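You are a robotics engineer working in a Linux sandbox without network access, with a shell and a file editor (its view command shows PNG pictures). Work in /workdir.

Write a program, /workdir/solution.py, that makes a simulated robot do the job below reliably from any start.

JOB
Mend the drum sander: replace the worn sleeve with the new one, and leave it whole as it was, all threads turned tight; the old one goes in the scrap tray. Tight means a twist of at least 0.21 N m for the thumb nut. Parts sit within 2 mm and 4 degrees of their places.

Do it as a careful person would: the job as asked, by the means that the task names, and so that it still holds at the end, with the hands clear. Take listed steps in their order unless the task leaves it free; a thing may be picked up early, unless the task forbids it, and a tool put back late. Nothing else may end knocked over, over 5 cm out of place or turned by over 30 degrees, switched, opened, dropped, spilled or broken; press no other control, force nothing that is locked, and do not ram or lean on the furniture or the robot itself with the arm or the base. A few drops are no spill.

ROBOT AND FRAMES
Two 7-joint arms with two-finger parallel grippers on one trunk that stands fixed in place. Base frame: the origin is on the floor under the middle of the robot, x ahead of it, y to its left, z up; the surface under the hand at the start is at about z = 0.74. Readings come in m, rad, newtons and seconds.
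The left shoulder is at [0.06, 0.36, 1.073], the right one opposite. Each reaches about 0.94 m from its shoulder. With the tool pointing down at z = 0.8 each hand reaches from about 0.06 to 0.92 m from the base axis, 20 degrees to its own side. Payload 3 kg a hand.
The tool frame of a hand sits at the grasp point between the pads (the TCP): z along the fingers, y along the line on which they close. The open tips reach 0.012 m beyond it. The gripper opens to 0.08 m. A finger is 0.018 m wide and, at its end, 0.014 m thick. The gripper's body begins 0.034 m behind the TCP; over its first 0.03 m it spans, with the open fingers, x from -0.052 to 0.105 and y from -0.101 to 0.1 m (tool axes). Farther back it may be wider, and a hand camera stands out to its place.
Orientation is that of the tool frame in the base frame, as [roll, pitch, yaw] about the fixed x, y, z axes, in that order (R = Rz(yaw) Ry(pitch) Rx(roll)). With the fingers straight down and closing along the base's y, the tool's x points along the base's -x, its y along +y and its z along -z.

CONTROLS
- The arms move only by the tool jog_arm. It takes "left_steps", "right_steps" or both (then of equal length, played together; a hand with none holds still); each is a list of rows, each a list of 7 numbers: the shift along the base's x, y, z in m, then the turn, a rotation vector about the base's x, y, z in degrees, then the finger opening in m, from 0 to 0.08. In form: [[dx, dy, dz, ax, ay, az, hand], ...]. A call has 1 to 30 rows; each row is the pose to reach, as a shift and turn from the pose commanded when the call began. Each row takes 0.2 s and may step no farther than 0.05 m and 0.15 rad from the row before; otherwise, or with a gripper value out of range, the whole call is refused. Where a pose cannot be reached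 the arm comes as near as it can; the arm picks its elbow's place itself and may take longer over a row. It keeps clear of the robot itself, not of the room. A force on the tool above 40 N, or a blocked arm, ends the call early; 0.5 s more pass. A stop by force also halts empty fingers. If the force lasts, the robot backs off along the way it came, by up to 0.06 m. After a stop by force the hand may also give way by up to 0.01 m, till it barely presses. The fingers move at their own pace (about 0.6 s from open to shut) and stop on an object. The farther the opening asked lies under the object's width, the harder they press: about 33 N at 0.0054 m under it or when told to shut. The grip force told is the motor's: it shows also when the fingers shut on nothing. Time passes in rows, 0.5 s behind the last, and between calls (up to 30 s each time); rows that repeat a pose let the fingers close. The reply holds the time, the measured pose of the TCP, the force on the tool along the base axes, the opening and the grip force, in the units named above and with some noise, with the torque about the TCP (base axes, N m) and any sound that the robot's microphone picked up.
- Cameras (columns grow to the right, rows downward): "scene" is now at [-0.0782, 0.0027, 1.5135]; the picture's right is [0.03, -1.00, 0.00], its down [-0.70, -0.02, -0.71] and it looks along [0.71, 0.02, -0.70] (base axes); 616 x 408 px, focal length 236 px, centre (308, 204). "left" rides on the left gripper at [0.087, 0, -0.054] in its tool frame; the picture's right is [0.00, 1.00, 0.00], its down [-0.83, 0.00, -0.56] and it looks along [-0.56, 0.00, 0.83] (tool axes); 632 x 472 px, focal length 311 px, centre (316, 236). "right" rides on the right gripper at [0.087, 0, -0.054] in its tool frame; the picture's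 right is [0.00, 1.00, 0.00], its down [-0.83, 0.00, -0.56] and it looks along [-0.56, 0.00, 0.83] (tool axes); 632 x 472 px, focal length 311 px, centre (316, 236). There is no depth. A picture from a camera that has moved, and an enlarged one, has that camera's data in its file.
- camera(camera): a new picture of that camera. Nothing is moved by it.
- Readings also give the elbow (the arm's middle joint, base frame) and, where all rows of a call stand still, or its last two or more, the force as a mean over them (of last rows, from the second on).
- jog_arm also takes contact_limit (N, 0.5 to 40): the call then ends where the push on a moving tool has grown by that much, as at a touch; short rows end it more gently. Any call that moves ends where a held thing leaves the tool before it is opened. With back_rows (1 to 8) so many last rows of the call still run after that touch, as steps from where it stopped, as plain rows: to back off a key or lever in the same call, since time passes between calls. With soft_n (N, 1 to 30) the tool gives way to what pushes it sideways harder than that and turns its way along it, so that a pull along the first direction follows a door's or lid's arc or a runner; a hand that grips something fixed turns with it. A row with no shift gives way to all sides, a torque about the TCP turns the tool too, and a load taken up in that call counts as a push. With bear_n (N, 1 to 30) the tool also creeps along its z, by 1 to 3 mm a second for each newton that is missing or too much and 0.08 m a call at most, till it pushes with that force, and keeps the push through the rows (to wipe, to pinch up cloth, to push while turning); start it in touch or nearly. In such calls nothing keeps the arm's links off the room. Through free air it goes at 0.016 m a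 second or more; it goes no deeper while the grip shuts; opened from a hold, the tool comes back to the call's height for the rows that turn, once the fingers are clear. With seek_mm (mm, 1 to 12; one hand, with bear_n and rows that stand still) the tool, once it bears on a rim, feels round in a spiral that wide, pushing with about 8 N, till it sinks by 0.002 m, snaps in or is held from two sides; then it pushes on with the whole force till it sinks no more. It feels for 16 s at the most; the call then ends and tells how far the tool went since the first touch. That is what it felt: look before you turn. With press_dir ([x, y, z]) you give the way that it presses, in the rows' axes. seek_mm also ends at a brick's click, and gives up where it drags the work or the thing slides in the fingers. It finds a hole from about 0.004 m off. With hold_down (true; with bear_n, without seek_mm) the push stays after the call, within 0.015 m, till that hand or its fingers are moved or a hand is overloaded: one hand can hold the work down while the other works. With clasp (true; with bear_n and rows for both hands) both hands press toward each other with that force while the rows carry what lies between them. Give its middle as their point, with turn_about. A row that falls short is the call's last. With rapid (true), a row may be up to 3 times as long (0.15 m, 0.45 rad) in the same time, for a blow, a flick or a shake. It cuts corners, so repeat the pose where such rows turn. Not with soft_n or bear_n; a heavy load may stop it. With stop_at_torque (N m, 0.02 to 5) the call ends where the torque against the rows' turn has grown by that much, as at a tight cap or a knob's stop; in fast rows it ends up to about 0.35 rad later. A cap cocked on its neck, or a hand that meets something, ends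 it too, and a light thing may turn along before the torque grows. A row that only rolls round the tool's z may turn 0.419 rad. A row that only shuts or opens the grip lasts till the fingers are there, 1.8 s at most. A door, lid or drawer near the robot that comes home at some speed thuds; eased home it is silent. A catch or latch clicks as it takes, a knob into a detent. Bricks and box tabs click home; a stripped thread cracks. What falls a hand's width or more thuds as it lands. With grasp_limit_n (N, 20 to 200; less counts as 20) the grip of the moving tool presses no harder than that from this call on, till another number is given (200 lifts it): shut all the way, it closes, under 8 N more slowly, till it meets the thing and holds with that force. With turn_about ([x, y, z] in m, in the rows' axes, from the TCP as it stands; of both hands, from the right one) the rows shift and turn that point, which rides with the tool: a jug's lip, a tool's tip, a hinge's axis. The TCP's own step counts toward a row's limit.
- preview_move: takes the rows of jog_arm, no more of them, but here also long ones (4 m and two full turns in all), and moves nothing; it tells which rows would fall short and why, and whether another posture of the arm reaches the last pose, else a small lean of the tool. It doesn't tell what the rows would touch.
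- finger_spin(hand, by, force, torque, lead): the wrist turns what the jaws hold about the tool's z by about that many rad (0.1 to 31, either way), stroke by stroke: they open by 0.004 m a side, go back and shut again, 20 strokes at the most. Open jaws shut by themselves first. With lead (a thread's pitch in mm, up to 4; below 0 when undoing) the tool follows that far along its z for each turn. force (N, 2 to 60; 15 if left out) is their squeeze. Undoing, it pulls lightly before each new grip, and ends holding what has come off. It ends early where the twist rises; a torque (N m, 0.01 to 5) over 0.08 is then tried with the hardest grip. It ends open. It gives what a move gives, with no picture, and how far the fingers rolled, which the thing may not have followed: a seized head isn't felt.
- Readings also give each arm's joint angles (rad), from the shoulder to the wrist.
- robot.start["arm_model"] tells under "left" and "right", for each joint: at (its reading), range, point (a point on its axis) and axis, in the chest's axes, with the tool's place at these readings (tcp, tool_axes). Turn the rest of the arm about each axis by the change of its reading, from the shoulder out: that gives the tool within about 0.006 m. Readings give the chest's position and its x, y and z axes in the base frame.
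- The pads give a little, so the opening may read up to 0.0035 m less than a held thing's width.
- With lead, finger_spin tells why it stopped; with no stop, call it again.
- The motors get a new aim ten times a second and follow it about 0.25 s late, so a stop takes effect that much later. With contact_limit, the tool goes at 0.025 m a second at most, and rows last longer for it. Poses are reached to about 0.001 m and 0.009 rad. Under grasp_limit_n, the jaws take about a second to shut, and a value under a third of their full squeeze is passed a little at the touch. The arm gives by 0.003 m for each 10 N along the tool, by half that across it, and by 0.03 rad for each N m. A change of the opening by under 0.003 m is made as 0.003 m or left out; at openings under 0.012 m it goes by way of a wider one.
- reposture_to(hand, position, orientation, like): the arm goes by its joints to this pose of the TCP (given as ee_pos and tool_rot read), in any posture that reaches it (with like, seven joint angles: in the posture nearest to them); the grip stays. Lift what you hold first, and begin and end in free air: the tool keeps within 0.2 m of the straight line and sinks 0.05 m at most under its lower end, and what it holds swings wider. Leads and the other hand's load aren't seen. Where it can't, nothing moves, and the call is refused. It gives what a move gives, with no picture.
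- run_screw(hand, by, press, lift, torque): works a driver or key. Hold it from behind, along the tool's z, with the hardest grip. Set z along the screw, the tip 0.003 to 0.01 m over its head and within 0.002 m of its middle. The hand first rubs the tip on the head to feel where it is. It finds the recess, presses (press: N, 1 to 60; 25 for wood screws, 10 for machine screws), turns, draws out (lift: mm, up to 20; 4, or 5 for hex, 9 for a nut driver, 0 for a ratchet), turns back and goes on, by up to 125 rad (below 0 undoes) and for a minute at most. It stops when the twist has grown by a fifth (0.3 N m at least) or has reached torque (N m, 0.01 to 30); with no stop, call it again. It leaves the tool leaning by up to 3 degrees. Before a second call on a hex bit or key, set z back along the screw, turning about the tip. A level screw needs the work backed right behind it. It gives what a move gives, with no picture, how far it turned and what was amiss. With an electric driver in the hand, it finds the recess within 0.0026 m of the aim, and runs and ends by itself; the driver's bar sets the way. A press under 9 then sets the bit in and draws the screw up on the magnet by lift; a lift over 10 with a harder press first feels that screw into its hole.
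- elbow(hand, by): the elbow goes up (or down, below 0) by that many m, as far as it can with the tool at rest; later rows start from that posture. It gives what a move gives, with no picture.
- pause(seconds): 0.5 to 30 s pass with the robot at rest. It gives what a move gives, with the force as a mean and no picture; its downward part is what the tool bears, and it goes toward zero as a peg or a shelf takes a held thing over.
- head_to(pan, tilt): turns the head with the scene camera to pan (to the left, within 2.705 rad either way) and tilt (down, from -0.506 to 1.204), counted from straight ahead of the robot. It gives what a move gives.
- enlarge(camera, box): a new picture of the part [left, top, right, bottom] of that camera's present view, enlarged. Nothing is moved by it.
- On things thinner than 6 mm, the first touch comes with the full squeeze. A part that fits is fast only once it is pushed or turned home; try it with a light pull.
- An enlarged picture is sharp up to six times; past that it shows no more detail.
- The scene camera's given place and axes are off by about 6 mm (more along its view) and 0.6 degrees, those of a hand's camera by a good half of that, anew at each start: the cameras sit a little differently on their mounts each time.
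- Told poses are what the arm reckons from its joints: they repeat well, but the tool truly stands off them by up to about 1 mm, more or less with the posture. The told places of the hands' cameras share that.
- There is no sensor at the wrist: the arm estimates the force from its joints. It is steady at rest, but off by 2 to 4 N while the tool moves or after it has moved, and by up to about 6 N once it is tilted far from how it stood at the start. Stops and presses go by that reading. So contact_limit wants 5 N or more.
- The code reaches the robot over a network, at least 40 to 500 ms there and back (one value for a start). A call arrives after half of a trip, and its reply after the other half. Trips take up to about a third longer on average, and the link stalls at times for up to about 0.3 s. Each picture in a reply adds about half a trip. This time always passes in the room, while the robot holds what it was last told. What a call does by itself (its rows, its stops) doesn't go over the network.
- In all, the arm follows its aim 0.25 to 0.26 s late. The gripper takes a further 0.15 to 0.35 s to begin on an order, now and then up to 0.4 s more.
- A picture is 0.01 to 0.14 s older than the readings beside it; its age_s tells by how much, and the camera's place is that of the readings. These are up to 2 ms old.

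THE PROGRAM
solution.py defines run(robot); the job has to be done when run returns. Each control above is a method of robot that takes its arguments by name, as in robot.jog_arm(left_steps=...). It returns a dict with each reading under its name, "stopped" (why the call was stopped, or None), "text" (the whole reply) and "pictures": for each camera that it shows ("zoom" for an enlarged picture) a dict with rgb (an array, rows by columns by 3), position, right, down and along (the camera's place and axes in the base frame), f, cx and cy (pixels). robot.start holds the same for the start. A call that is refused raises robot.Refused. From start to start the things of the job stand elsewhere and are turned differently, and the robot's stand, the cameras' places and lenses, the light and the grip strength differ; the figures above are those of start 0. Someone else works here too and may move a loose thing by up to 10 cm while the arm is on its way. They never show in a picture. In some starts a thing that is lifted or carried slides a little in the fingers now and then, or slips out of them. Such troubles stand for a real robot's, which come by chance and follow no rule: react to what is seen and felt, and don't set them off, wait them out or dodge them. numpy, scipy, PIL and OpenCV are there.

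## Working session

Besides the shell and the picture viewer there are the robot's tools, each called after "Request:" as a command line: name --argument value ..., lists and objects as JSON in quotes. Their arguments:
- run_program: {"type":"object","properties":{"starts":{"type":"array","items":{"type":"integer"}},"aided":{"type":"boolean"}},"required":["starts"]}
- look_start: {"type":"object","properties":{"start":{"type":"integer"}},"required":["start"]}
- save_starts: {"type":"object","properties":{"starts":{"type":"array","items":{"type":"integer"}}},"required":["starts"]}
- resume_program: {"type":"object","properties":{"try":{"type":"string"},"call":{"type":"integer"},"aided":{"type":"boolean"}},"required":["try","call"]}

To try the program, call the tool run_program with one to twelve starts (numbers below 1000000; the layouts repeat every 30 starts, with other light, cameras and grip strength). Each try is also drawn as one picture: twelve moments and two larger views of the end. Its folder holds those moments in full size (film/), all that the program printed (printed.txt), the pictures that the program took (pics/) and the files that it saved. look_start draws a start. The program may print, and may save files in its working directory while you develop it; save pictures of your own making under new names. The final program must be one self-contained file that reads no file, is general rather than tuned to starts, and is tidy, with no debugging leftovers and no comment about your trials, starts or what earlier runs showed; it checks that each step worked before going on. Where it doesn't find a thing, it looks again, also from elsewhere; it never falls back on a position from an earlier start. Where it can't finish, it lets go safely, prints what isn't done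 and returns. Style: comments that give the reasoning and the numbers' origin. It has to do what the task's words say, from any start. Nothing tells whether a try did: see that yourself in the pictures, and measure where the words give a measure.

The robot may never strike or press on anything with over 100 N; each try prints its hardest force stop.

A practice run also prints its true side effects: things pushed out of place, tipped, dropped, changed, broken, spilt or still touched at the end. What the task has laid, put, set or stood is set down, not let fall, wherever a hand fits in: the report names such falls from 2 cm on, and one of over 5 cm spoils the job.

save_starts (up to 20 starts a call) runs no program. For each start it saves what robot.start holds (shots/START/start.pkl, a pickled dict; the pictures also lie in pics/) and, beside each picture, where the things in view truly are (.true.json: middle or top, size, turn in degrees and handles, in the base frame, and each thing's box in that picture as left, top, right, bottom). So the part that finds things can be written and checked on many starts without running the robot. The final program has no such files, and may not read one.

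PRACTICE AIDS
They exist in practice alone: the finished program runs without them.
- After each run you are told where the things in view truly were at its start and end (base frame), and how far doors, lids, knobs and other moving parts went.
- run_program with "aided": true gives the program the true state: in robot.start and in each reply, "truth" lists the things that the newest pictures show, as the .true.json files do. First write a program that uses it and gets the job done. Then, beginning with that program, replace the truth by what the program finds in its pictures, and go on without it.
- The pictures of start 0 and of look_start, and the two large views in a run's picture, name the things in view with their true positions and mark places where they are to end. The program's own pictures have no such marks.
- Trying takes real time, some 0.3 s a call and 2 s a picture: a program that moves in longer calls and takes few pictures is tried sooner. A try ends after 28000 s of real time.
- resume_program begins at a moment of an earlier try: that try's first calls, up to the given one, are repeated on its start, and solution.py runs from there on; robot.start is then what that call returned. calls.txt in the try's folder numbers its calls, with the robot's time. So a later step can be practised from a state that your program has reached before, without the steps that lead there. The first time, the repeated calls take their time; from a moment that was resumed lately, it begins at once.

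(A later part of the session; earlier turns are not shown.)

```bash
cd /workdir && cat src/hand.py
```

```text
# ---------------------------------------------------------------- One hand

FINGERS_DOWN = np.diag([-1.0, 1.0, -1.0])
TIP = 0.012             # The fingertips beyond the TCP.
PALM = 0.03             # How far a thing may reach behind the TCP: the gripper's body begins at 0.034.
WIDEST = 0.08
REACH = 0.715           # From shoulder to wrist, a little short of the straight arm of the arm model.
STRIKE_SAFE = 0.01      # A downward row: in the 0.25 s that a stop takes, it adds under 45 N to the 40 N.
# Turns toward the robot's middle, in degrees: what the last joint allows, and about the middle of that.
WORK_YAW = 45
YAWS = sorted(range(-75, 196, 15), key=lambda yaw: abs(yaw - WORK_YAW))


class Trouble(Exception):
    """A step did not work."""


class OutOfReach(Trouble):
    """The arm came only near a pose."""


def down(yaw):
    return turn(yaw * UP) @ FINGERS_DOWN


def lean_and_yaw(R):
    lean = bend(-UP, R[:, 2])
    return lean, rotvec_of(turn(-lean) @ R @ FINGERS_DOWN)[2]


def finger_screens(gap):
    """Boxes a little larger than the pads and shanks as the hand's camera sees them, in the tool frame."""
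    return [block(-0.011, 0.011, *sorted([side * (gap / 2 + a), side * (gap / 2 + b)]), z0, z1)
            for side in (-1, 1) for a, b, z0, z1 in ((0.0, 0.022, -0.010, 0.013), (0.008, 0.045, -0.04, -0.002))]


def on_boxes(boxes, spacing):
    """Points on the faces of boxes, each given by its ranges in x, y and z."""
    points = []
    for box in boxes:
        lines = [np.linspace(a, b, int(abs(b - a) / spacing) + 2) for a, b in box]
        filled = np.stack(np.meshgrid(*lines), -1).reshape(-1, 3)
        points.append(filled[np.isclose(filled[:, :, None], box).any((1, 2))])
    return np.vstack(points)


@lru_cache
def gripper_points(gap):
    """The gripper's body, camera and fingers in the tool frame, by the sizes the task gives."""
    boxes = [((-0.052, 0.04), (-0.101, 0.101), (-0.11, -0.032)), ((0.04, 0.105), (-0.03, 0.03), (-0.11, -0.032))]
    for side in (-1, 1):
        boxes += [((-0.009, 0.009), (side * gap / 2, side * (gap / 2 + 0.015)), (-0.005, TIP)),
                  ((-0.01, 0.01), (side * gap / 2, side * (gap / 2 + 0.03)), (-0.034, -0.012))]
    return on_boxes(boxes, 0.009)


# Boxes round the last three joints of the arm model, in the tool frame turned till x faces the shoulder.
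WRIST_POINTS = on_boxes([((-0.06, 0.06), (-0.065, 0.065), (-0.3, -0.11)),
                         ((0.03, 0.16), (-0.13, 0.13), (-0.3, -0.145))], 0.025)


class Hand:
    """An arm with its gripper and camera. Poses are those of the tool in the base frame."""

    def __init__(self, robot, side, readings):
        self.robot, self.side, self.readings = robot, side, readings
        self.inward = 1 if side == 'right' else -1
        self.shoulder = np.array([0.06, -0.36 * self.inward, 1.073])
        self.aim = self.pose            # The commanded pose, from which rows count.
        self.opening = min(self.gap, WIDEST)
        self.part = None                # What the fingers were shut on,
        self.held = None                # and its pose in the tool frame.
        self.mount = Pose()
        self.lens = View(robot.camera(camera=side)['pictures'][side])
        self.camera = self.pose.inverse() * self.lens.told

    @property
    def pose(self):
        return Pose(self.readings[self.side + '_ee_pos'],
                    Rotation.from_euler('xyz', self.readings[self.side + '_tool_rot']).as_matrix())

    @property
    def gap(self):
        return self.readings[self.side + '_finger_gap']

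    def upright(self, degrees=0):
        """Fingers down, turned by so much toward the robot's middle."""
        return down(degrees * DEG * self.inward)

    def note(self, reply):
        self.readings.update(reply)
        log(self, reply)  #DEV
        return reply['stopped']

    def rows(self, poses):
        rows, before = [], np.zeros(3)
        for pose in poses:
            turned = rotvec_of(pose.R @ self.aim.R.T)
            # Past half a turn the rotation vector has to go on growing, not flip over.
            before = min((turned, turned - 2 * np.pi * unit(turned)), key=lambda v: np.linalg.norm(v - before))
            rows.append([*map(float, pose.p - self.aim.p), *map(float, before / DEG), self.opening])
        return {self.side + '_steps': rows}

    def jog(self, poses, **options):
        """Goes through the poses; returns why it ended early, or None."""
        for first in range(0, len(poses), 30):
            some = poses[first:first + 30]
            stopped = self.note(self.robot.jog_arm(**self.rows(some), **options))
            if not stopped and np.linalg.norm(self.pose.p - some[-1].p) > 0.01:
                self.aim = self.pose
                raise OutOfReach(f'the {self.side} hand falls short of a pose')
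            if stopped:
                self.aim = self.pose
                return stopped
            self.aim = some[-1]
        return None

    def way(self, goal, step):
        """Poses on the straight way to the goal, eased at both ends and within the limits of a row."""
        (lean0, yaw0), (lean1, yaw1) = lean_and_yaw(self.aim.R), lean_and_yaw(goal.R)
        # Of the two ways round, take the one that ends nearer the middle of the last joint's range, at -0.785.
        to_middle = self.inward * (self.readings[self.side + '_joint angles'][6] + 0.785)
        swing = to_middle + wrapped(yaw1 - yaw0 - to_middle)
        turning = abs(swing) + np.linalg.norm(lean1 - lean0)
        count = int(max(np.linalg.norm(goal.p - self.aim.p) / step, turning / 0.105)) + 1
        time = np.arange(1, count + 1) / count
        return [Pose(self.aim.p + s * (goal.p - self.aim.p), turn(lean0 + s * (lean1 - lean0)) @ down(yaw0 + s * swing))
                for s in time - 0.3 * np.sin(2 * np.pi * time) / (2 * np.pi)]

    def stretch(self, pose):
        """From the shoulder to the wrist, which the arm model has 0.207 behind the TCP and 0.088 aside."""
        x, y, z = pose.inward(self.shoulder)
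        return np.hypot(np.hypot(x, y) - 0.088, z + 0.207)

    def points(self, pose, gap):
        """Points on the gripper and the wrist when the tool is at this pose."""
        x, y, _ = pose.inward(self.shoulder)
        return pose.outward(np.vstack([gripper_points(gap), WRIST_POINTS @ turn(np.arctan2(y, x) * UP).T]))

    def within_reach(self, pose):
        """The pose, drawn level toward the shoulder as far as the arm needs."""
        home = unit((self.shoulder - pose.p) * [1, 1, 0])
        return pose.shifted(1.2 * home * max(0, self.stretch(pose) - REACH + 0.002))

    def reaches(self, goal, z):
        """Whether the joints allow the way over to the goal at height z and down to it."""
        above = Pose([*goal.p[:2], z], goal.R)
        if max(self.stretch(above), self.stretch(goal)) > REACH:
            return False
        poses = self.way(above, 0.05)[::-4][::-1] + [goal]
        text = self.robot.preview_move(**self.rows(poses))['text']
        if 'fall short' in text: dbg('preview', goal.p, len(poses), text[:200])  #DEV
        return 'fall short' not in text

    def follow(self, poses):
        """Goes through free air and comes to rest; any stop on the way is trouble."""
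        if max(map(self.stretch, poses)) > REACH + 0.005:
            raise OutOfReach(f'a pose is beyond the reach of the {self.side} hand')
        stopped = self.jog(poses + poses[-1:])
        if stopped:
            raise Trouble(stopped)

    def move(self, goal, step=0.025):
        self.follow(self.way(goal, step))

    def feel(self, z, limit, step=0.002, along=UP):
        """Goes straight to height z unless something pushes back with limit newtons; tells whether it did."""
        shift = (z - self.aim.p[2]) * along / along[2]
        count = int(np.linalg.norm(shift) / step) + 1
        stopped = self.jog([self.aim.shifted(shift * (i + 1) / count) for i in range(count)], contact_limit=limit)
        if stopped and 'left the tool' in stopped:
            raise Trouble(stopped)
        return bool(stopped)

    def lower(self, z, limit, step=0.002):
        """Goes down till the hand bears on something expected at height z; returns how far above z that was.

        The force reading drifts by up to 4 N in motion, so an early stop counts only when a second push
        gets no farther. It aims 4 mm lower, as the arm gives 3 mm for each 10 N.
        """
        last = np.inf
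        while self.feel(z - 0.004, limit, step) and z + 0.002 < self.pose.p[2] < last - 0.001:
            last = self.pose.p[2]
        return self.pose.p[2] - z

    def touch(self, depth):
        """The height at which the fingertips meet something, felt twice alike."""
        lowest, last = self.aim.p[2] - depth, np.inf
        for _ in range(6):
            if not self.feel(lowest, 6, 0.001):
                break
            if abs(self.pose.p[2] - last) < 0.0008:
                return self.pose.p[2] - TIP
            last = self.pose.p[2]
            self.move(self.aim.shifted(0.002 * UP))
        raise Trouble('nothing was felt under the hand')

    def settle(self, goal):
        """Takes up the millimetre by which the arm may stop short of a pose."""
        for _ in range(3):
            miss = goal.p - self.pose.p
            if np.linalg.norm(miss) < 0.0005:
                break
            self.jog([self.aim.shifted(0.7 * miss)] * 2)

    def shut(self, part, pose):
        self.opening, self.part, self.held = 0.0, part, self.pose.inverse() * pose
        self.jog([self.aim] * 3, grasp_limit_n=part.squeeze)
        self.check_held()

    def check_held(self):
        # The pads give, so the gap reads up to 3.5 mm under the part's width.
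        if self.gap < 0.01 or (self.holds_across() and not -0.005 < self.gap - self.part.width < 0.003):
            raise Trouble(f'the {self.part.name} is not in the fingers')

    def release(self):
        self.opening, self.part = min(max(self.part.width, self.gap) + SPARE, WIDEST), None
        self.jog([self.aim] * 3)

    def spin(self, **how):
        """Turns the nut; tells whether the torque was reached. The jaws end open, unless the nut has come off."""
        why = self.note(self.robot.finger_spin(hand=self.side, **how))
        self.aim = self.pose
        self.opening = 0.0 if self.readings[self.side + '_grip_force'] > 5 else float(np.clip(self.gap, 0, WIDEST))
        return 'torque asked' in (why or '')

    def look(self, around=None, past_load=True):
        """A picture, enlarged to the points around if they are given."""
        screens = [(finger_screens(self.gap), self.pose)]
        if self.part and past_load:
            screens.append((self.part.shape, self.pose * self.held))
        if around is None:
            return View(self.robot.camera(camera=self.side)['pictures'][self.side], self.mount, screens)
        self.lens.frame = self.pose * self.camera * self.mount
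        reply = self.robot.enlarge(camera=self.side, box=self.lens.box_around(around))
        return View(reply['pictures']['zoom'], self.mount, screens)

    def see_load(self):
        """Measures anew how the part sits in the fingers; tells whether it could be made out.

        Between the pads a part can only slide along the tool's x and z and swing about its y.
        """
        self.check_held()
        if not self.holds_across():
            return False
        part, tool = self.part, self.pose
        for swings, out, spread, step in (([0], 0.0, 0.006, 0.001), (range(-48, 49, 8), 0.012, 0.02, 0.002)):
            guesses = [tool * Pose(out * UP, turn([0, swing * DEG, 0])) * squared(self.held) for swing in swings]
            view = self.look(np.vstack([hull(part.shape, guess, spread) for guess in guesses]), past_load=False)
            slack = [0.005, 0.001, 0.005, 0.01, 0.2, 1.0 if part.sided else 1e-6]
            pose, match = locate(part.gripped, [spin for guess in guesses for spin in part.spins(guess)], view,
                                 [spread, step, spread], slack, tool.R, step)
            dbg('see_load', part.name, (tool.inverse() * pose).p, (tool.inverse() * pose).R[:2, 2] / DEG, round(match, 2), truth(part, pose))  #DEV
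            if match > GOOD:
                self.held = squared(tool.inverse() * pose)
                return True
        return False

    def holds_across(self):
        return abs(self.held.R[1, 2]) < 0.15

    def holds_straight(self):
        """Whether the part is upright in the fingers, and not about to leave them at their tips."""
        return angle_between(self.held.R[:, 2], -UP) < 12 * DEG and self.held.p[2] < self.part.waist + 0.022


def squared(held):
    """A round part's pose in the tool frame, spun about its axis till its y lies along the tool's."""
    axis = held.R[:, 2]
    x = unit(np.cross([0, 1, 0], axis))
    return Pose(held.p, np.column_stack([x, np.cross(axis, x), axis]))
```

```bash
cd /workdir && cat src/job.py
```

```text
# ---------------------------------------------------------------- The job

class Job:
    def __init__(self, robot):
        self.robot = robot
        readings = dict(robot.start)
        readings.update(robot.pause(seconds=0.5))  #DEV
        self.hands = [Hand(robot, side, readings) for side in ('left', 'right')]
        self.active = None          # One hand works at a time; the other waits aside.
        self.bench = None
        self.scene = self.open_view = None
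        self.scene_mount = Pose()
        self.failed_grasps = []
        self.seat_z = {}            # The seat's height as each arm reckons it.

    # Getting about

    def rise(self, hand):
        if hand.aim.p[2] < self.bench.clear_z - 0.003:
            hand.move(Pose([*hand.aim.p[:2], self.bench.clear_z], hand.aim.R))

    def make_way_for(self, hand):
        if self.active not in (None, hand):
            self.rest(self.active)
        self.active = hand

    def travel(self, hand, goal):
        """Takes the hand over all that is in its way, and down to the goal."""
        self.make_way_for(hand)
        if hand.aim.is_near(Pose([*goal.p[:2], hand.aim.p[2]], goal.R), 0.004, 0.1):
            hand.move(goal, STRIKE_SAFE)
            return
        stops = [goal]
        if not self.bench.passes_leaflets(hand, hand.way(goal, 0.012)):     # Draw back, and do the turning there.
            x = self.bench.sander.p[0] - 0.08
            stops = [Pose([min(x, end.p[0]), end.p[1], self.bench.z], end.R) for end in (hand.aim, goal)] + stops
        for stop in stops:
            if hand.part:
                hand.follow(self.bench.low_way(hand, hand.way(stop, 0.012)))
            else:
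                self.rise(hand)
                hand.move(Pose([*stop.p[:2], max(stop.p[2], self.bench.clear_z)], stop.R))
        if not hand.aim.is_near(goal, 0.001, 0.01):
            hand.move(goal, STRIKE_SAFE)

    def hover(self, hand, part, point, used=()):
        with suppress(OutOfReach):      # For a look, near is good enough.
            self.travel(hand, self.bench.viewpoint(hand, part, point, used))

    def rest(self, hand):
        """Parks the hand high at its own side, out of the other's way and of the scene camera's view."""
        goal = Pose([0.45, -0.42 * hand.inward, 1.08], down(0))
        if self.active is hand:
            self.travel(hand, goal)
            self.active = None
        else:
            hand.move(goal)

    def nearest_hand(self, *points):
        """The hand that best reaches all the points, or at least the first."""
        def strain(hand):
            stretches = [hand.stretch(Pose(point, down(0))) for point in points]
            return stretches[0] > REACH - 0.01, max(stretches)
        return min(self.hands, key=strain)

    def first_in_reach(self, hand, choices):
        self.make_way_for(hand)
        for tool, pose in islice(choices, 12):
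            if hand.reaches(tool, self.bench.clear_z):
                return tool, pose
        return None

    def seat_pose(self, hand, height=0.0):
        return Pose([*self.bench.sander.p[:2], self.seat_z[hand] + height])

    def work_pose(self, hand, height):
        return Pose(self.seat_pose(hand, height).p, hand.upright(WORK_YAW))

    # Looking

    def look_bench(self, middle=None, half_width=0.45):
        """The scene camera's view, enlarged to the bench from its front edge to behind the sander."""
        middle = self.bench.sander.p if middle is None else middle
        area = hull([block(-0.27, 0.15, -half_width, half_width, BENCH_Z, BENCH_Z + 0.12)], Pose([*middle[:2], 0]))
        reply = self.robot.enlarge(camera='scene', box=self.scene.box_around(area))
        return View(reply['pictures']['zoom'], self.scene_mount)

    def take_stock(self, parts):
        """Looks over the bench while a hand is at the spindle, where its arm hides little."""
        self.open_view = self.look_bench()
        self.bench.find_tray(self.open_view)
        for part in parts:
            for pose, _ in self.bench.search(part, self.open_view, *self.bench.area, 0.004, [0])[:1]:
                self.bench.loose[part] = pose

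    def find_sander(self):
        """Searches the arms' working range with the scene camera, turning the head if need be."""
        for pan in (0, 0.3, -0.3):
            self.robot.head_to(pan=pan, tilt=0.8)
            self.scene_mount = Pose()
            self.scene = View(self.robot.camera(camera='scene')['pictures']['scene'])
            middle = np.array([0.68, 0.8 * pan, BENCH_Z + SEAT])
            guesses = [Pose(middle, turn(yaw * DEG * UP)) for yaw in range(-40, 41, 8)]
            pose, match = locate(HOUSING + STACK, guesses, self.look_bench(middle), [0.2, 0.3, 0],
                                 [0.02, 0.02, 0.001, 1e-3, 1e-3, 0.1], step=0.006)
            dbg('sander', pose.p, rotvec_of(pose.R), round(match, 2))  #DEV
            if match > GOOD:
                return Pose(pose.p, turn(rotvec_of(pose.R) * UP))
        raise Trouble('the sander is not to be seen')

    def overlook(self, hand, shape, depth, screens=()):
        """Finds the whole sander with the hand's camera, also if it was pushed by 10 cm; gives view and pose."""
        sander = self.bench.sander
        for back, side in ((0.06, 0.0), (0.03, 0.06), (0.1, -0.04)):
            self.travel(hand, hand.within_reach(Pose(sander.p + [-back, -side * hand.inward, 0.185], down(0))))
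            view = hand.look()
            view.screens += screens
            for yaws, spread, step, enough in (([0], 0.04, 0.003, GOOD), (range(-30, 31, 5), 0.12, 0.005, FAIR)):
                pose, match = locate(shape, [sander * Pose(R=turn(yaw * DEG * UP)) for yaw in yaws], view,
                                     [spread, spread, depth], [0.01, 0.01, depth + 1e-4, 0.004, 0.004, 0.1], step=step)
                dbg('overlook', pose.p, rotvec_of(pose.R), round(match, 2))  #DEV
                if match > enough:
                    return view, Pose(pose.p, turn(rotvec_of(pose.R) * UP))
        raise Trouble(f'the {hand.side} camera does not find the sander')

    def sander_has_moved(self, hand):
        """Finds the sander anew, since it stands loose on the bench. From above that is good to 3 mm."""
        before = self.bench.sander
        _, pose = self.overlook(hand, HOUSING, 0.0, [(STACK, before)])
        moved = np.linalg.norm((pose.p - before.p)[:2]) > 0.005
        if moved:
            self.bench.sander = Pose([*pose.p[:2], before.p[2]], pose.R)
        return moved

    def calibrate(self, hand):
        """Measures the spindle's place and the true place of the hand's camera together.

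        The camera's error turns with the hand and the spindle does not, so views from four sides tell
        them apart. Only the height stays open, and that is felt on top of the nut.
        """
        far, sander = self.overlook(hand, HOUSING + STACK, 0.015)
        over = (NUT_TOP + TIP + 0.022) * UP     # The height is still uncertain by 1 cm.
        views, seen = [], []
        for yaw in (-50, 205, 125, 40):
            hand.move(Pose(sander.p + over, hand.upright(yaw)), STRIKE_SAFE)
            view = hand.look(hull(STACK, sander, 0.012))
            pose, match = locate(STACK, spun(sander), view, [0.024, 0.024, 0.006], [0.01] * 3 + [0.006, 0.006, 1])
            dbg('near', pose.p, round(match, 2))  #DEV
            if match > GOOD:
                views.append(view)
                seen.append(pose)
        if len(views) < 3:
            raise Trouble(f'the {hand.side} camera does not see the spindle clearly')
        # The place as seen is the true place less the camera's offset, turned into the base frame.
        rows = np.vstack([np.c_[np.eye(3), -view.told.R] for view in views])
        axis = sander.p + np.linalg.lstsq(rows, np.concatenate([pose.p - sander.p for pose in seen]), rcond=0.1)[0][:3]
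        hand.opening = 0.015    # Both fingertips then come down on the knob, either side of its bore.
        hand.move(Pose(axis + over, hand.aim.R))
        axis[2] = hand.touch(0.045) - NUT_TOP
        offset = np.mean([(axis - pose.p) @ view.told.R for view, pose in zip(views, seen)], 0)
        for view in [far] + views:
            view.frame = view.told * Pose(offset)
        pose, match = fit(STACK, Pose(axis, turn(rotvec_of(seen[-1].R) * UP)), [far] + views,
                          [0.003, 0.003, 1e-6, 0.001, 0.001, 1], mount_slack=[0.004] * 3 + [0.006] * 3, reach=0.0015)
        mount = far.told.inverse() * far.frame
        dbg('calibrated', hand.side, pose.p, round(match, 2), mount.p, rotvec_of(mount.R))  #DEV
        if np.linalg.norm(mount.p) > 0.02:
            raise Trouble('the thumb nut was not felt where it was seen')
        hand.mount, self.seat_z[hand] = mount, pose.p[2]
        self.bench.sander = Pose(pose.p, sander.R)

    def find_spindle(self, hand, part):
        """Brings the held part over the spindle, high enough to see past it, and measures the spindle's place."""
        for _ in range(2):
            self.travel(hand, self.work_pose(hand, STUD_TOP + hand.held.p[2] + 0.03))
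            guess = self.seat_pose(hand)
            view = hand.look(hull(part.beneath, guess, 0.006))
            pose, match = locate(part.beneath, [guess], view, [0.008, 0.008, 0],
                                 [0.005, 0.005, 1e-4, 1e-3, 1e-3, 1e-6], step=0.001, play=PLAY)
            dbg('spindle', pose.p, pose.p - guess.p, round(match, 2))  #DEV
            if match > FAIR:
                if part not in SLEEVES:     # What sits on the spindle has play; the stud itself is the surer mark.
                    stud, match = fit(STUD, pose, [view], [0.0005, 0.0005] + [1e-6] * 4, reach=0.0007)
                    dbg('  stud', stud.p - guess.p, round(match, 2))  #DEV
                    pose = stud if match > GOOD else pose
                self.bench.sander.p[:2] = pose.outward(part.mouth * UP)[:2]
                return
            if not self.sander_has_moved(hand):
                break
        raise Trouble(f'the spindle does not look ready for the {part.name}')

    def on_spindle(self, hand, part):
        """The part's pose if it is on the spindle, at any height, else None."""
        hand.opening = part.width + SPARE
        half = (part.mouth - part.seat) / 2
        for _ in range(2):
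            self.travel(hand, self.work_pose(hand, part.mouth + max(part.height, 0.015) + TIP + 0.005))
            guess = self.seat_pose(hand, part.seat + half)
            view = hand.look(np.vstack([hull(part.shape, guess.shifted(z * UP), 0.01) for z in (-half, half)]))
            view.screens += [] if part is NUT else [(STUD, self.seat_pose(hand))]
            for rock in (0.003, 0.1):
                pose, match = locate(part.shape, part.spins(guess), view, [0.005, 0.005, half + 0.001],
                                     [0.002, 0.002, 0.003, rock, rock, 1.0 if part.sided else 1e-6], step=0.001)
                dbg('on_spindle', part.name, pose.p - self.seat_pose(hand, part.seat).p, pose.R[:2, 2] / DEG, round(match, 2))  #DEV
                # A rim beneath can pass for the part, but only for one that would be sunk below its seat.
                if match > GOOD and self.over_seat(hand, part, pose) > -0.003:
                    return pose
            if not self.sander_has_moved(hand):
                break
        return None

    def over_seat(self, hand, part, pose):
        return pose.p[2] - self.seat_z[hand] - part.seat

    def look_closer(self, hand, part, point, used=()):
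        """The part's pose and match if the hand's camera finds it near this point, in any attitude, else None, 0."""
        self.hover(hand, part, point, used)
        view = hand.look(point + (part.width + 0.035) * np.r_[np.eye(3), -np.eye(3)])
        # With one edge on the flange a part tilts by 5 degrees.
        tilts = dict.fromkeys([*part.rests, 5, *range(15, 180 if part.sided else 90, 15)])
        return next(iter(self.bench.search(part, view, point, [0.044, 0.044], 0.002, tilts)), (None, 0))

    def bench_views(self, part):
        """Views of the bench, each one more trouble to get than the one before."""
        for _ in range(2):      # The part may be moved while the hand is on its way to it.
            yield self.look_bench()
        self.stand_clear()
        sander = self.bench.sander
        for y in (0, -0.38, 0.38):
            yield self.look_bench(sander.p + [0, y, 0], 0.2)
        for y in (-0.3, 0.3):
            point = sander.p + [-0.1, y, -SEAT]
            hand = self.nearest_hand(point)
            self.hover(hand, part, point)
            yield hand.look()

    def leads(self, part):
        """Points where the part may lie: its last place, what wider views suggest, and what the sander hides."""
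        if part in self.bench.loose:
            yield part.middle(self.bench.loose[part])
        for view in self.bench_views(part):
            for pose, _ in self.bench.search(part, view, *self.bench.area, 0.004, part.rests)[:3]:
                yield part.middle(pose)
        for side, (x, y) in product((-1, 1), HIDING_PLACES):
            point = self.bench.sander.outward([x, side * y, 0])
            yield np.array([*point[:2], self.bench.level(part, point) + 0.01])

    def find(self, part, bound_for):
        """The pose of a part that is off the spindle, as seen from close by."""
        checked, best, best_match = [], None, 0
        for point in self.leads(part):
            used = [tool for other, tool in checked if np.linalg.norm(point - other) < 0.015]
            if len(used) < 2:       # Glare on the steel table can hide a part from one side.
                hand = self.nearest_hand(point, bound_for)
                pose, match = self.look_closer(hand, part, point, used)
                checked.append((point, hand.aim))
                if match > best_match:
                    best, best_match = pose, match
                if match > SURE:
                    break
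        if best is None:
            raise Trouble(f'the {part.name} is nowhere to be seen')
        self.bench.loose[part] = best
        return best

    def find_tray(self):
        for view in self.bench_views(WORN):
            if self.bench.find_tray(view):
                return self.bench.tray
        raise Trouble('the scrap tray is nowhere to be seen')

    # Handling

    def grip(self, hand, part, pose, goal):
        """From just before the part, goes round it and shuts the fingers on it."""
        if hand.feel(goal.p[2] + 0.002, 10, 0.004, goal.R[:, 2]) and hand.pose.p[2] > goal.p[2] + 0.004:
            raise Trouble(f'the fingers met something on the way to the {part.name}')
        hand.settle(goal)
        hand.shut(part, pose)

    def pick_up(self, part, lying, bound_for):
        """Takes a part that lies about, and lifts it; returns the hand that has it."""
        def failures(grasp):
            return sum(grasp[0].is_near(tool, 0.01, 20 * DEG) for tool in self.failed_grasps)
< truncated lines 287-298 >
...     self.travel(hand, goal * Pose(-before * UP))
        view = hand.look(hull(part.shape, pose, 0.01))
        view.screens += self.bench.others(part)
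        rocked = [pose * Pose(R=turn(tilt)) for tilt in grid([4 * DEG, 4 * DEG, 0], 4 * DEG)]
        for guesses, lift, rock in (([pose], 0.0, 0.003), (rocked, 0.003, 0.1)):
            again, match = locate(part.shape, guesses, view, [0.006, 0.006, lift],
                                  [0.005, 0.005, 0.001, rock, rock, 0.3 if part.sided else 1e-6])
            dbg('pick_up', part.name, again.p - pose.p, round(match, 2), truth(part, again))  #DEV
            if match > GOOD:
                break
        else:
            if unscreened(view, outline(part.shape, pose, view)[0]).mean() > 0.7:
                raise Trouble(f'the {part.name} is no longer where it was')
            again = pose    # Something hides it from this side; the grip will tell whether it is there.
        goal = goal.shifted((part.middle(again) - part.middle(pose)) * [1, 1, 0])
        hand.move(goal * Pose((0.008 - before) * UP), STRIKE_SAFE)
        self.bench.loose.pop(part, None)
        self.grip(hand, part, again, goal)
        self.failed_grasps.pop()
        hand.move(hand.aim.shifted(0.025 * goal.R[:, 2] / goal.R[2, 2]))
        return hand

    def fetch(self, part, bound_for, lying=None):
        """Gets the part upright into a hand that reaches its goal, setting it down between grips as needed."""
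        for _ in range(5):
            hand = self.pick_up(part, lying or self.find(part, bound_for), bound_for)
            if hand.see_load() and hand.holds_straight() and hand.stretch(Pose(bound_for, down(0))) < REACH - 0.005:
                return hand
            lying = self.lay_down(hand)
        raise Trouble(f'the {part.name} does not come upright into the fingers')

    def set_down(self, hand, places):
        """Sets the held part down at one of the places; returns its pose as it is then seen, or None."""
        part = hand.part
        for _ in range(3):      # If the part slides on the way, the hand has to stand otherwise.
            choice = self.first_in_reach(hand, self.bench.landings(hand, places))
            if not choice:
                raise Trouble(f'there is no room to set the {part.name} down')
            goal, pose = choice
            self.travel(hand, goal.shifted(0.025 * UP))
            made_out = hand.see_load()
            if np.linalg.norm((goal * hand.held).p - pose.p) < 0.002:
                break
        if hand.lower((pose * hand.held.inverse()).p[2], 6) > 0.006 and made_out:
            raise Trouble(f'the {part.name} met something on its way down')
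        hand.release()
        self.bench.loose[part] = pose
        hand.move(hand.aim.shifted(0.04 * UP), STRIKE_SAFE)
        seen, _ = self.look_closer(hand, part, part.middle(pose))
        self.bench.loose[part] = seen or pose
        return seen

    def lay_down(self, hand):
        """Sets the held part down on the bench, where the hand that is to use it can take it."""
        user = self.nearest_hand((self.bench.tray if hand.part is WORN else self.bench.sander).p)
        if np.linalg.norm((hand.pose.p - self.bench.sander.p)[:2]) < 0.02:
            self.take_stock(self.bench.loose.keys() & {NEW})
        return self.set_down(hand, self.bench.bare_places(self.open_view, hand.pose.p, [hand, user]))

    def face_flats(self, hand, pose):
        """Puts the open fingers by two of the nut's flats, where they can twist it hardest."""
        work = hand.upright(WORK_YAW)
        x, y, _ = work[:, 1] @ pose.R
        goal = Pose(pose.p + (NUT.waist + 0.004) * UP, turn(-wrapped(np.arctan2(y, x), 36 * DEG) * UP) @ work)
        hand.move(goal, STRIKE_SAFE)
        hand.settle(goal)

    def unscrew(self, hand, pose):
        """Turns the nut until it is off its thread and held. The hand drifts, so it is centred every two turns."""
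        force = 25
        for _ in range(8):
            self.face_flats(hand, pose)
            hand.spin(by=-4 * np.pi, force=force, lead=-PITCH)
            if hand.opening == 0:
                hand.part, hand.held = NUT, Pose((NUT.waist + 0.004) * UP, FINGERS_DOWN)
                return
            before, pose = pose, self.look_at_nut(hand)
            if pose.p[2] < before.p[2] + 0.001:     # It has not risen: the fingers slipped on it.
                force = 60
        raise Trouble('the thumb nut does not come off')

    def look_at_nut(self, hand):
        """Draws the fingers back from the nut after turning it, and returns its pose."""
        hand.opening = NUT.width + SPARE
        hand.move(self.work_pose(hand, STUD_TOP + NUT.height + TIP + 0.005))
        pose = self.on_spindle(hand, NUT)
        if pose is None:
            raise Trouble('the thumb nut has left the spindle')
        return pose

    def take_off(self, hand, part, pose):
        if part is NUT:
            self.unscrew(hand, pose)
        else:
            # The tips must stay above the washer's lower face, or they would meet the sleeve,
            # and the palm must stay above the stud.
            z = max(pose.p[2] + max(part.waist + 0.003, TIP + 0.0005), self.seat_z[hand] + STUD_TOP - PALM)
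            hand.move(Pose([*pose.p[:2], hand.aim.p[2]], hand.aim.R))
            self.grip(hand, part, pose, Pose([*pose.p[:2], z], hand.aim.R))
        if hand.feel(self.seat_z[hand] + STUD_TOP + hand.held.p[2] + 0.008, 30, 0.004):
            raise Trouble(f'the {part.name} does not come off')
        hand.move(Pose(hand.aim.p, hand.upright(WORK_YAW)))
        if not hand.see_load():
            raise Trouble(f'the {part.name} is not to be made out in the fingers')

    def slide_on(self, hand):
        """Lowers the held part over the spindle and lets it go there."""
        part = hand.part
        for _ in range(4):
            self.find_spindle(hand, part)
            if not (hand.see_load() and hand.holds_straight()):
                raise Trouble(f'the {part.name} has slid in the fingers')
            # The nut rests on the thread's first turn, 8 mm over its seat. A sleeve can be led down
            # only till the stud nears the palm, and slides the last few mm by itself.
            home = max(part.seat + (0.008 if part is NUT else 0), STUD_TOP - PALM - hand.held.p[2] + 0.004)
            goal = self.work_pose(hand, home) * Pose(R=FINGERS_DOWN) * hand.held.inverse()
            mouth = goal.shifted((part.mouth + 0.003 - home) * UP)
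            hand.move(Pose([*mouth.p[:2], hand.aim.p[2]], mouth.R))
            if not hand.feel(mouth.p[2], 8, 0.004):
                hand.settle(mouth)
            short = hand.lower(goal.p[2], 20, 0.003) if part is NEW else hand.lower(goal.p[2], 7, 0.0015)
            dbg('inserted', part.name, hand.pose.p - goal.p)  #DEV
            # A sleeve that binds when it is half on is better pressed home than pulled at.
            if short < (0.025 if part is NEW else 0.003) or hand.feel(mouth.p[2] + 0.003, 15, 0.004):
                hand.release()
                hand.move(hand.aim.shifted(0.035 * UP), STRIKE_SAFE)
                return
        raise Trouble(f'the {part.name} does not go onto the spindle')

    def press_home(self, hand, part):
        """Pushes a part down the spindle with both fingertips on its rim."""
        hand.opening = 0.032
        hand.move(hand.aim)
        hand.lower(self.seat_z[hand] + part.seat + part.height + TIP - 0.003, 28)

    def let_go(self):
        """Frees the working hand after trouble, without letting anything fall."""
        hand = self.active
        if hand is None:
            return
        if hand.part:
            hand.jog([hand.aim] * 4)    # Fingers that have lost their load need this long to shut.
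            foot = self.bench.sander.inward((hand.pose * hand.held).p)
            threaded = np.hypot(*foot[:2]) < 0.005 and foot[2] < hand.part.mouth - 0.004
            if hand.gap > 0.004 and not threaded:
                try:
                    self.lay_down(hand)
                except (Trouble, self.robot.Refused):
                    if hand.part and hand.gap > 0.004:
                        hand.lower(self.bench.z + TIP, 8, 0.004)
            if hand.part and np.hypot(*foot[:2]) > 0.04:    # It is likeliest to be found right below.
                below = [*hand.pose.p[:2], self.bench.level(hand.part, hand.pose.p)]
                self.bench.loose[hand.part] = Pose(below)
        if hand.part:
            hand.release()
        self.rise(hand)

    # The steps. Each one looks first how things stand, so it can be run again after any trouble.

    def survey(self):
        for hand in self.hands:
            self.rest(hand)
        roughly = self.find_sander()
        self.bench = Bench(roughly)
        for hand in sorted(self.hands, key=lambda hand: hand is self.nearest_hand(roughly.p)):
            hand.mount = Pose()
            self.calibrate(hand)
        # The sander's measured place corrects the scene camera, whose errors come to 3 cm at the most.
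        error = self.bench.sander.p - roughly.p
        self.scene_mount = Pose(error @ self.scene.told.R if np.linalg.norm(error) < 0.045 else (0, 0, 0))
        self.take_stock([NEW])
        # The sander is not taken apart till all that the job needs has been seen.
        if self.bench.tray is None:
            self.find_tray()
        if NEW not in self.bench.loose:
            self.find(NEW, roughly.p)

    def lay_aside(self, part):
        hand = self.nearest_hand(self.bench.sander.p)
        pose = self.on_spindle(hand, part)
        if pose:
            self.take_off(hand, part, pose)
        else:
            pose = self.find(part, self.bench.sander.p)
            if pose.p[2] < self.bench.sander.p[2] + 0.03 and not self.bench.in_tray(pose.p):
                return      # It is out of the way where it lies.
            hand = self.pick_up(part, pose, self.bench.sander.p)
            hand.see_load()
        if self.lay_down(hand) is None:
            raise Trouble(f'the {part.name} is not where it was laid')

    def scrap_worn(self):
        tray = self.find_tray()
        hand = self.nearest_hand(self.bench.sander.p, tray.p)
        pose = self.on_spindle(hand, WORN)
        if pose:
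            self.take_off(hand, WORN, pose)
        else:
            pose = self.find(WORN, tray.p)
            if self.is_scrapped(pose):
                return
            hand = self.fetch(WORN, tray.p, pose)
        for _ in range(3):      # The tray may be moved while the hand is on its way.
            self.hover(hand, WORN, tray.p + 0.03 * UP)
            if not (self.bench.find_tray(hand.look()) or self.bench.find_tray(self.look_bench())):
                raise Trouble('the scrap tray is no longer to be seen')
            before, tray = tray, self.bench.tray
            if np.linalg.norm(tray.p - before.p) < 0.02:
                break
        pose = self.set_down(hand, [tray.outward([x, 0, TRAY_FLOOR]) for x in (0, -0.012)])
        self.bench.find_tray(hand.look())
        if pose is None or not self.is_scrapped(pose):
            raise Trouble('the worn sleeve is not in the scrap tray')

    def is_scrapped(self, pose):
        ends = pose.outward([[0, 0, 0], [0, 0, WORN.height]])
        return self.bench.in_tray(ends).all()

    def put_on(self, part):
        """Gets the part onto the spindle; returns the hand that did it and the part's pose."""
        hand = self.nearest_hand(self.bench.sander.p)
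        pose = None if part in self.bench.loose else self.on_spindle(hand, part)
        if pose is None:
            hand = self.fetch(part, self.bench.sander.p)
            self.slide_on(hand)
            pose = self.on_spindle(hand, part)
        if pose is None:
            raise Trouble(f'the {part.name} is not on the spindle')
        return hand, pose

    def seat(self, part):
        hand, pose = self.put_on(part)
        if self.over_seat(hand, part, pose) > 0.0015:
            self.press_home(hand, part)
            pose = self.on_spindle(hand, part)
            if pose and self.over_seat(hand, part, pose) > 0.002:
                self.take_off(hand, part, pose)
            if pose is None or hand.part:
                raise Trouble(f'the {part.name} does not go down to its seat')

    def screw_on_nut(self):
        """Turns the nut down till it has borne TIGHT in two separate grips and is seen to sit on the washer."""
        hand, pose = self.put_on(NUT)
        tight = jammed = 0
        for _ in range(12):
            self.face_flats(hand, pose)
            # Half a turn more than is left, but three at the most, after which the hand is centred anew.
            turns = np.clip(1000 * self.over_seat(hand, NUT, pose) / PITCH, 0, 2.5) + 0.5
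            resists = hand.spin(by=float(2 * np.pi * turns), force=20, lead=PITCH, torque=TIGHT)
            pose = self.look_at_nut(hand)
            seated = self.over_seat(hand, NUT, pose) < 0.0015
            tight += resists and seated
            jammed += resists and not seated
            if tight == 2:
                return
            if jammed == 2:     # It sits askew on the thread, so begin afresh.
                self.take_off(hand, NUT, pose)
                break
        raise Trouble('the thumb nut does not come down tight')

    def stand_clear(self):
        self.make_way_for(None)

    def attempt(self, step):
        """Runs a step till it works. A part may slip more than once, hence six tries."""
        troubles = (Trouble, self.robot.Refused, ValueError, cv2.error)    # The last two: a fit has degenerated.
        for _ in range(6):
            try:
                step()
                return True
            except troubles as trouble:
                print('Trouble:', trouble)
                dbg('TROUBLE', repr(trouble))  #DEV
            try:
                self.let_go()
            except troubles as trouble:
                print('Trouble in letting go:', trouble)
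                dbg('TROUBLE', repr(trouble))  #DEV
        return False


def run(robot):
    robot = Spy(robot)  #DEV
    job = Job(robot)
    steps = [('find the sander', job.survey),
             ('take off the thumb nut', lambda: job.lay_aside(NUT)),
             ('take off the washer', lambda: job.lay_aside(WASHER)),
             ('put the worn sleeve in the scrap tray', job.scrap_worn),
             ('put on the new sleeve', lambda: job.seat(NEW)),
             ('put on the washer', lambda: job.seat(WASHER)),
             ('screw the thumb nut tight', job.screw_on_nut),
             ('take the hands clear', job.stand_clear)]
    steps = resumed(job, steps)  #DEV
    for number, (_, step) in enumerate(steps):
        dbg('STEP', _); SPY['step'] = _  #DEV
        if not job.attempt(step):
            print('Not done:', '; '.join(name for name, _ in steps[number:]))
            return
    print('Done: the new sleeve is on, the thumb nut is tight, and the worn sleeve is in the scrap tray.')
```

```bash
cd /workdir && sed -n 280,302p src/job.py; cat src/parts.py; cat geo.py t32.py t33.py
```

```text
        hand.settle(goal)
        hand.shut(part, pose)

    def pick_up(self, part, lying, bound_for):
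        """Takes a part that lies about, and lifts it; returns the hand that has it."""
        def failures(grasp):
            return sum(grasp[0].is_near(tool, 0.01, 20 * DEG) for tool in self.failed_grasps)
        first = self.nearest_hand(lying.p, bound_for)
        for hand in sorted(self.hands, key=lambda hand: hand is not first):
            choice = self.first_in_reach(hand, sorted(self.bench.grasps(hand, part, lying), key=failures))
            if choice:
                break
        else:
            raise Trouble(f'no hand gets at the {part.name}')
        goal, pose = choice
        self.failed_grasps.append(goal)     # Till it has worked.
        hand.opening = float(min(part.opening(pose, goal), WIDEST))
        before = TIP + 0.018 - goal.inward(hull(part.shape, pose))[:, 2].min()
        self.travel(hand, goal * Pose(-before * UP))
        view = hand.look(hull(part.shape, pose, 0.01))
        view.screens += self.bench.others(part)
        rocked = [pose * Pose(R=turn(tilt)) for tilt in grid([4 * DEG, 4 * DEG, 0], 4 * DEG)]
        for guesses, lift, rock in (([pose], 0.0, 0.003), (rocked, 0.003, 0.1)):


# ---------------------------------------------------------------- The sander and its parts
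# Sizes are measured in enlarged pictures. The sander's frame lies on the spindle's axis at the
# sleeve's seat, with x toward the motor; a part's frame lies on its axis at its lower face.

BENCH_Z = 0.74          # As the task gives it; the hands then feel the true height.
SEAT = 0.056            # The seat's height over the bench.
TABLE_TOP = -0.004
DRUM_TOP = 0.069
STUD_TOP = 0.091
NUT_TOP = 0.095
TRAY_FLOOR = 0.004
PLAY = 0.0005           # How far a part may sit off the spindle's axis.
SPARE = 0.014           # The fingers open this much wider than a part.
PITCH = 1.25            # mm: the stud is 8 mm thick, and this is the pitch of M8.
# N m: the 0.21 asked for, plus the 0.14 by which the wrist's estimate wanders. From about 0.4 on, the
# pads skate over the nut's corners.
TIGHT = 0.35

# A hand camera matches a true part with 0.75 and more, and wood grain or shadows with under 0.5.
# The sander has faint edges, grey on grey, but so many that a false place stays under 0.35.
FAIR = 0.45
GOOD = 0.6
SURE = 0.75


def sleeve_shape(squash=0.0):
    oval = [1, 1 - squash / 0.0441]
    return [Prism(circle(0.02205) * oval, 0, 0.07), Prism(circle(0.0198) * oval, 0, 0.07, drawn='top foot')]


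def washer_shape(z=0.0):
    return [cylinder(0.02293, z, z + 0.005, bore=0.0044)]


def nut_shape(z=0.0):
    """A ten-sided knob on a round collar; the collar belongs downward."""
    return [Prism(ring(0.0152, 10), z + 0.006, z + 0.02, bore=0.0042), cylinder(0.009, z, z + 0.006, bore=0.0042)]


def spun(pose):
    """The pose at three turns within one facet of the nut."""
    return [pose * Pose(R=turn(angle * DEG * UP)) for angle in (0, 12, -12)]


STUD = [cylinder(0.00395, 0.075, 0.0895, drawn='side'), cylinder(0.003, 0.0895, STUD_TOP, drawn='top')]
FLANGE = [cylinder(0.0249, TABLE_TOP, 0, drawn='top')]
DRUM = [cylinder(0.0194, 0, 0.064, drawn='side foot'), cylinder(0.017, 0.064, DRUM_TOP, drawn='top')] + FLANGE + STUD
HOUSING = [block(-0.08, 0.08, -0.095, 0.095, -0.01, TABLE_TOP, drawn='top'),
           block(-0.07, 0.07, -0.085, 0.085, -SEAT, -0.01, drawn=''),
           cylinder(0.027, -SEAT, 0.072, at=(0.103, 0), drawn='top')]
STACK = sleeve_shape() + washer_shape(0.07) + nut_shape(0.075)
MOTOR_FINS = [cylinder(0.033, -SEAT, 0.05, at=(0.103, 0))]
# Boxes round the two leaflets that stand on easels behind the sander, left and right of it.
LEAFLETS = [block(0.06, 0.33, 0.17, 0.62, -SEAT, 0.21), block(0.09, 0.30, -0.62, -0.175, -SEAT, 0.21)]
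# Places in the sander's frame, the same on its other side, that its table and drum hide from afar.
HIDING_PLACES = ((-0.095, 0.045), (-0.05, 0.11), (0.03, 0.11), (0.1, 0.07), (0.045, 0.02))
TRAY_WALLS = ([block(x, x + 0.003, -0.065, 0.065, 0, 0.031) for x in (-0.055, 0.052)]
              + [block(-0.055, 0.055, y, y + 0.003, 0, 0.031) for y in (-0.065, 0.062)])
TRAY = TRAY_WALLS + [block(-0.052, 0.052, -0.062, 0.062, 0, TRAY_FLOOR, drawn='top')]


# Colours only tell where to look. In the wooden bench red is at most 1.5 times green, and blue lower still.
def is_red(rgb):
    return rgb[..., 0] > 1.7 * rgb[..., 1]


def is_blue(rgb):
    return (rgb[..., 2] > 1.3 * rgb[..., 0] + 3) & (rgb[..., 2] > 1.1 * rgb[..., 1])


def is_plain(rgb):
    return ~is_red(rgb) & ~is_blue(rgb)


def is_dark(rgb):
    return (rgb[..., 0] < 0.75 * np.percentile(rgb[..., 0], 70)) & is_plain(rgb)


@dataclass(frozen=True, eq=False)
class Part:
    name: str
    shape: list
    gripped: list       # Its shape between the shut fingers.
    beneath: list       # The spindle without this part and those above it.
    width: float
    height: float
    seat: float         # The height of its lower face on the spindle.
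    mouth: float        # The height at which it enters the spindle.
    waist: float        # The height on the part at which the pads take it.
    squeeze: float      # N
    coloured: Callable
    rests: tuple        # The tilts, in degrees, at which it comes to rest on a flat top.

    @property
    def sided(self):
        """Only the nut has facets and an upper end; the others are alike all round and either way up."""
        return self is NUT

    def spins(self, pose):
        return spun(pose) if self.sided else [pose]

    def middle(self, pose):
        return pose.outward(self.height / 2 * UP)

    def ends_up(self, pose):
        """The poses that stand for this one, leaving out a mere upside-down twin."""
        twin = pose * Pose(self.height * UP, turn([0, np.pi, 0]))
        return [pose] if self.sided else [p for p in (pose, twin) if p.R[2, 2] > -0.2]

    def opening(self, pose, tool):
        """How wide the fingers have to be to go round the part."""
        return np.ptp(hull(self.shape, pose) @ tool.R[:, 1]) + SPARE

    def resting(self, R):
        """The part in this attitude, with its middle over the origin and its lowest point at z = 0."""
        pose = Pose(R=R)
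        return pose.shifted([*-self.middle(pose)[:2], -hull(self.shape, pose)[:, 2].min()])


NUT = Part('thumb nut', nut_shape(), nut_shape(), DRUM + sleeve_shape() + washer_shape(0.07), width=0.032, height=0.02,
           seat=0.075, mouth=STUD_TOP, waist=0.013, squeeze=35, coloured=is_dark, rests=(0, 180, 90, 45))
WASHER = Part('clamp washer', washer_shape(), washer_shape(), DRUM + sleeve_shape(), width=0.046, height=0.005,
              seat=0.07, mouth=STUD_TOP, waist=0.0025, squeeze=35, coloured=is_plain, rests=(0,))
# A sleeve is a card tube. The least grip, 20 N, makes it 0.8 mm narrower, which is all its play on the
# drum; a harder one leaves a dent. It is taken deep in the fingers, so that it can slide and stay held.
WORN, NEW = (Part(name, sleeve_shape(), sleeve_shape(0.0008), DRUM, width=0.044, height=0.07,
                  seat=0.0, mouth=DRUM_TOP, waist=0.05, squeeze=20, coloured=colour, rests=(0, 90))
             for name, colour in (('worn sleeve', is_plain), ('new sleeve', is_red)))
SLEEVES = (WORN, NEW)
import numpy as np,sys
from cand import *
CAM=Pose([0.087,0,-0.054],turn(rotvec_of(np.column_stack([[0,1,0],[-0.83,0,-0.56],[-0.56,0,0.83]]))))
def mk(side):
    h=Hand.__new__(Hand); h.side=side; h.inward=1 if side=='right' else -1; h.shoulder=np.array([0.06,-0.36*h.inward,1.073]); h.camera=CAM; h.part=None; h.readings={side+'_finger_gap':0.042}; return h
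def bench(x,y,worn=True):
    b=Bench(Pose([x,y,0.796])); b.tray=Pose([x-0.03,y+0.27,0.74])
    if worn: b.loose[WORN]=b.tray.shifted(0.004*UP)
    return b
from geo import *
b=bench(0.7,0.095); p=Pose([0.651,0.234,0.74]); part=WASHER
for side in ('left','right'):
  h=mk(side); res=[]
  for swing,lean,about in product(range(0,360,15),np.radians((0,5,10,15,20,30,40,45)),(0,np.pi)):
    R=tipped(lean,swing*DEG)@down(about); place=p.outward(part.waist*UP)-0.003*R[:,2]; place[2]=0.74+0.0005+TIP*np.cos(lean)+0.009*np.sin(lean)
    tool=Pose(place,R); yaw=60+wrapped(h.inward*(swing*DEG+about)/DEG-60,360)
    pts=h.points(tool,0.06); worst=(0.02,'')
    for i,(shape,pose) in enumerate(b.others(part)+[(LEAFLETS,b.sander)]):
        for j,s in enumerate(shape):
            q=pose.inward(pts); d=(q@s.normals.T-s.limits).max(1)
            if d.min()<worst[0]: worst=(d.min(),f'{["worn","sander","tray","leaf"][i]}{j} at {tool.inward(pts[d.argmin()]).round(3)}')
    res.append((round(worst[0],4),swing,round(lean/DEG),round(yaw),round(h.stretch(tool),3),worst[1]))
  print(side); [print('  ',*r) for r in sorted(res,reverse=True)[:16]]
from geo import *
import time
part={'w':WASHER,'n':NUT,'s':NEW}[sys.argv[1]]
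b=bench(float(sys.argv[2]),float(sys.argv[3])); H=[mk('left'),mk('right')]
print(part.name,b.sander.p)
for x in np.arange(0.12,-0.17,-0.02):
    row=''
    for y in np.arange(0.40,-0.25,-0.02):
        p=b.sander.p+[x,y,-SEAT]; r=part.width/2
        if (abs(x)<0.07+r and abs(y)<0.085+r) or np.hypot(x-0.103,y)<0.033+r or (abs(x+0.03)<0.055+r and abs(y-0.27)<0.065+r): row+='#'; continue
        hs=H if p[1]>0 else H[::-1]
        ok=any(any(h.stretch(t)<REACH for t,_ in b.grasps(h,part,Pose(p),[l])) for l in (0,20,40,10,30,45) for h in hs)
        row+='.' if ok else 'X'
    print('%5.2f'%x,row,flush=True)
```

```bash
cd /workdir && cat src/devlog.py; ls runs | tail -20; ls runs/051_start621 ; cat runs/051_start621/printed.txt; tail -30 runs/051_start621/calls.txt | cut -c1-200
```

```text
def log(hand, r):
    import sys
    h = hand.side
    known = ('clock', 'left_', 'right_', 'chest', 'head', 'right joints', 'left joints')
    extra = [l[:130] for l in r['text'].split('\n') if not l.startswith(known)]
    f = sys._getframe(2); names = []
    while f and len(names) < 3:
        if f.f_code.co_name != 'jog': names.append(f.f_code.co_name)
        f = f.f_back
    lean, yaw = lean_and_yaw(hand.pose.R)
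    dbg(f"{r['clock']:.0f} {h[0]} {'<'.join(names)} {r[h+'_ee_pos']} lean {np.round(lean[:2]/DEG,1)} yaw {yaw/DEG:.0f} F {r[h+'_wrist_force']} Mz {r[h+'_moment'][2]} gap {r[h+'_finger_gap']} {r[h+'_grip_force']}", extra or '')


def dbg(*a):
    with open('log.txt', 'a') as f:
        with np.printoptions(precision=4, suppress=True):
            print(f'[{SPY.get("n", 0)}]', *a, file=f)


SPY = {}


class Spy:
    def __init__(self, robot):
        self._r = robot; self.start = robot.start; self.Refused = robot.Refused
        SPY.setdefault('n', 0)

    def __getattr__(self, name):
        def call(**k):
            dump()
            r = getattr(self._r, name)(**k)
            SPY['n'] += 1
            for t in r.get('truth') or []:
                if 'centre' in t: SPY[t['name']] = t
            return r
        return call


def truth(part, pose):
    t = SPY.get(part.name)
    if not t: return ''
    return f"truth {t['centre']} tilt {t.get('tilt')} err {np.round(1000 * (pose.outward(part.height / 2 * UP) - t['centre']), 1)}"


def dump():
    import pickle
    job = SPY.get('job')
    if job is None or job.bench is None: return
    P = lambda p: p and (p.p.tolist(), p.R.tolist())
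    st = dict(n=SPY['n'], step=SPY['step'], sander=P(job.bench.sander), tray=P(job.bench.tray), scene_mount=P(job.scene_mount),
              loose={k.name: P(v) for k, v in job.bench.loose.items()}, active=job.active and job.active.side,
              hands={h.side: (P(h.mount), h.part and h.part.name, P(h.held), job.seat_z.get(h) and float(job.seat_z[h]), P(h.aim), h.opening) for h in job.hands})
    with open('states.txt', 'a') as f: print(repr(st), file=f)


STATE = None; CLEAR = False


def resumed(job, steps):
    SPY['job'] = job
    st = STATE
    if st is None: return steps
    P = lambda p: p and Pose(*p)
    parts = {p.name: p for p in (NUT, WASHER, WORN, NEW)}
    job.scene_mount = P(st['scene_mount'])
    job.scene = View(job.robot.camera(camera='scene')['pictures']['scene'])
    SPY['n'] += st['n']; SPY['step'] = st['step']
    job.bench = Bench(P(st['sander'])); job.bench.tray = P(st['tray'])
    job.bench.loose = {parts[k]: P(v) for k, v in st['loose'].items()}
    for h in job.hands:
        m, part, held, z, aim, opening = st['hands'][h.side]
        h.mount, h.part, h.held, job.seat_z[h], h.aim, h.opening = P(m), parts.get(part), P(held), z, P(aim) or h.aim, opening
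        if h.side == st['active']: job.active = h
    job.open_view = job.look_bench()
    if not job.active.part and CLEAR: job.stand_clear(); job.open_view = job.look_bench()
    steps = steps[[n for n, _ in steps].index(st['step']):]
    return prelude(job, steps)


def prelude(job, steps):
    job.let_go()
    return steps
050_start502
050_start503
050_start504
050_start505
050_start509
050_start515
050_start517
050_start519
051_start600
051_start601
051_start602
051_start603
051_start606
051_start607
051_start610
051_start621
051_start622
051_start626
051_start627
051_start628
calls.txt
film
film.png
pics
printed.txt
solution.py
Trouble: the clamp washer is no longer where it was
Trouble: no hand gets at the clamp washer
Trouble: no hand gets at the clamp washer
Trouble: no hand gets at the clamp washer
Trouble: no hand gets at the clamp washer
Trouble: no hand gets at the clamp washer
Not done: put on the washer; screw the thumb nut tight; take the hands clear
150 504.1 s jog_arm
151 507.0 s jog_arm
152 507.1 s enlarge
153 508.2 s preview_move
154 510.1 s jog_arm
155 514.9 s jog_arm
156 515.1 s enlarge
157 517.9 s jog_arm
158 519.9 s jog_arm
159 520.0 s enlarge
160 523.6 s enlarge
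161 526.4 s jog_arm
162 526.5 s enlarge
163 531.4 s jog_arm
164 532.5 s jog_arm
165 535.8 s jog_arm
166 535.9 s enlarge
167 540.9 s jog_arm
168 542.1 s jog_arm
169 545.4 s jog_arm
170 545.5 s enlarge
171 550.3 s jog_arm
172 551.5 s jog_arm
173 554.8 s jog_arm
174 554.9 s enlarge
175 559.7 s jog_arm
176 560.9 s jog_arm
177 564.2 s jog_arm
178 564.4 s enlarge
179 569.2 s jog_arm
```

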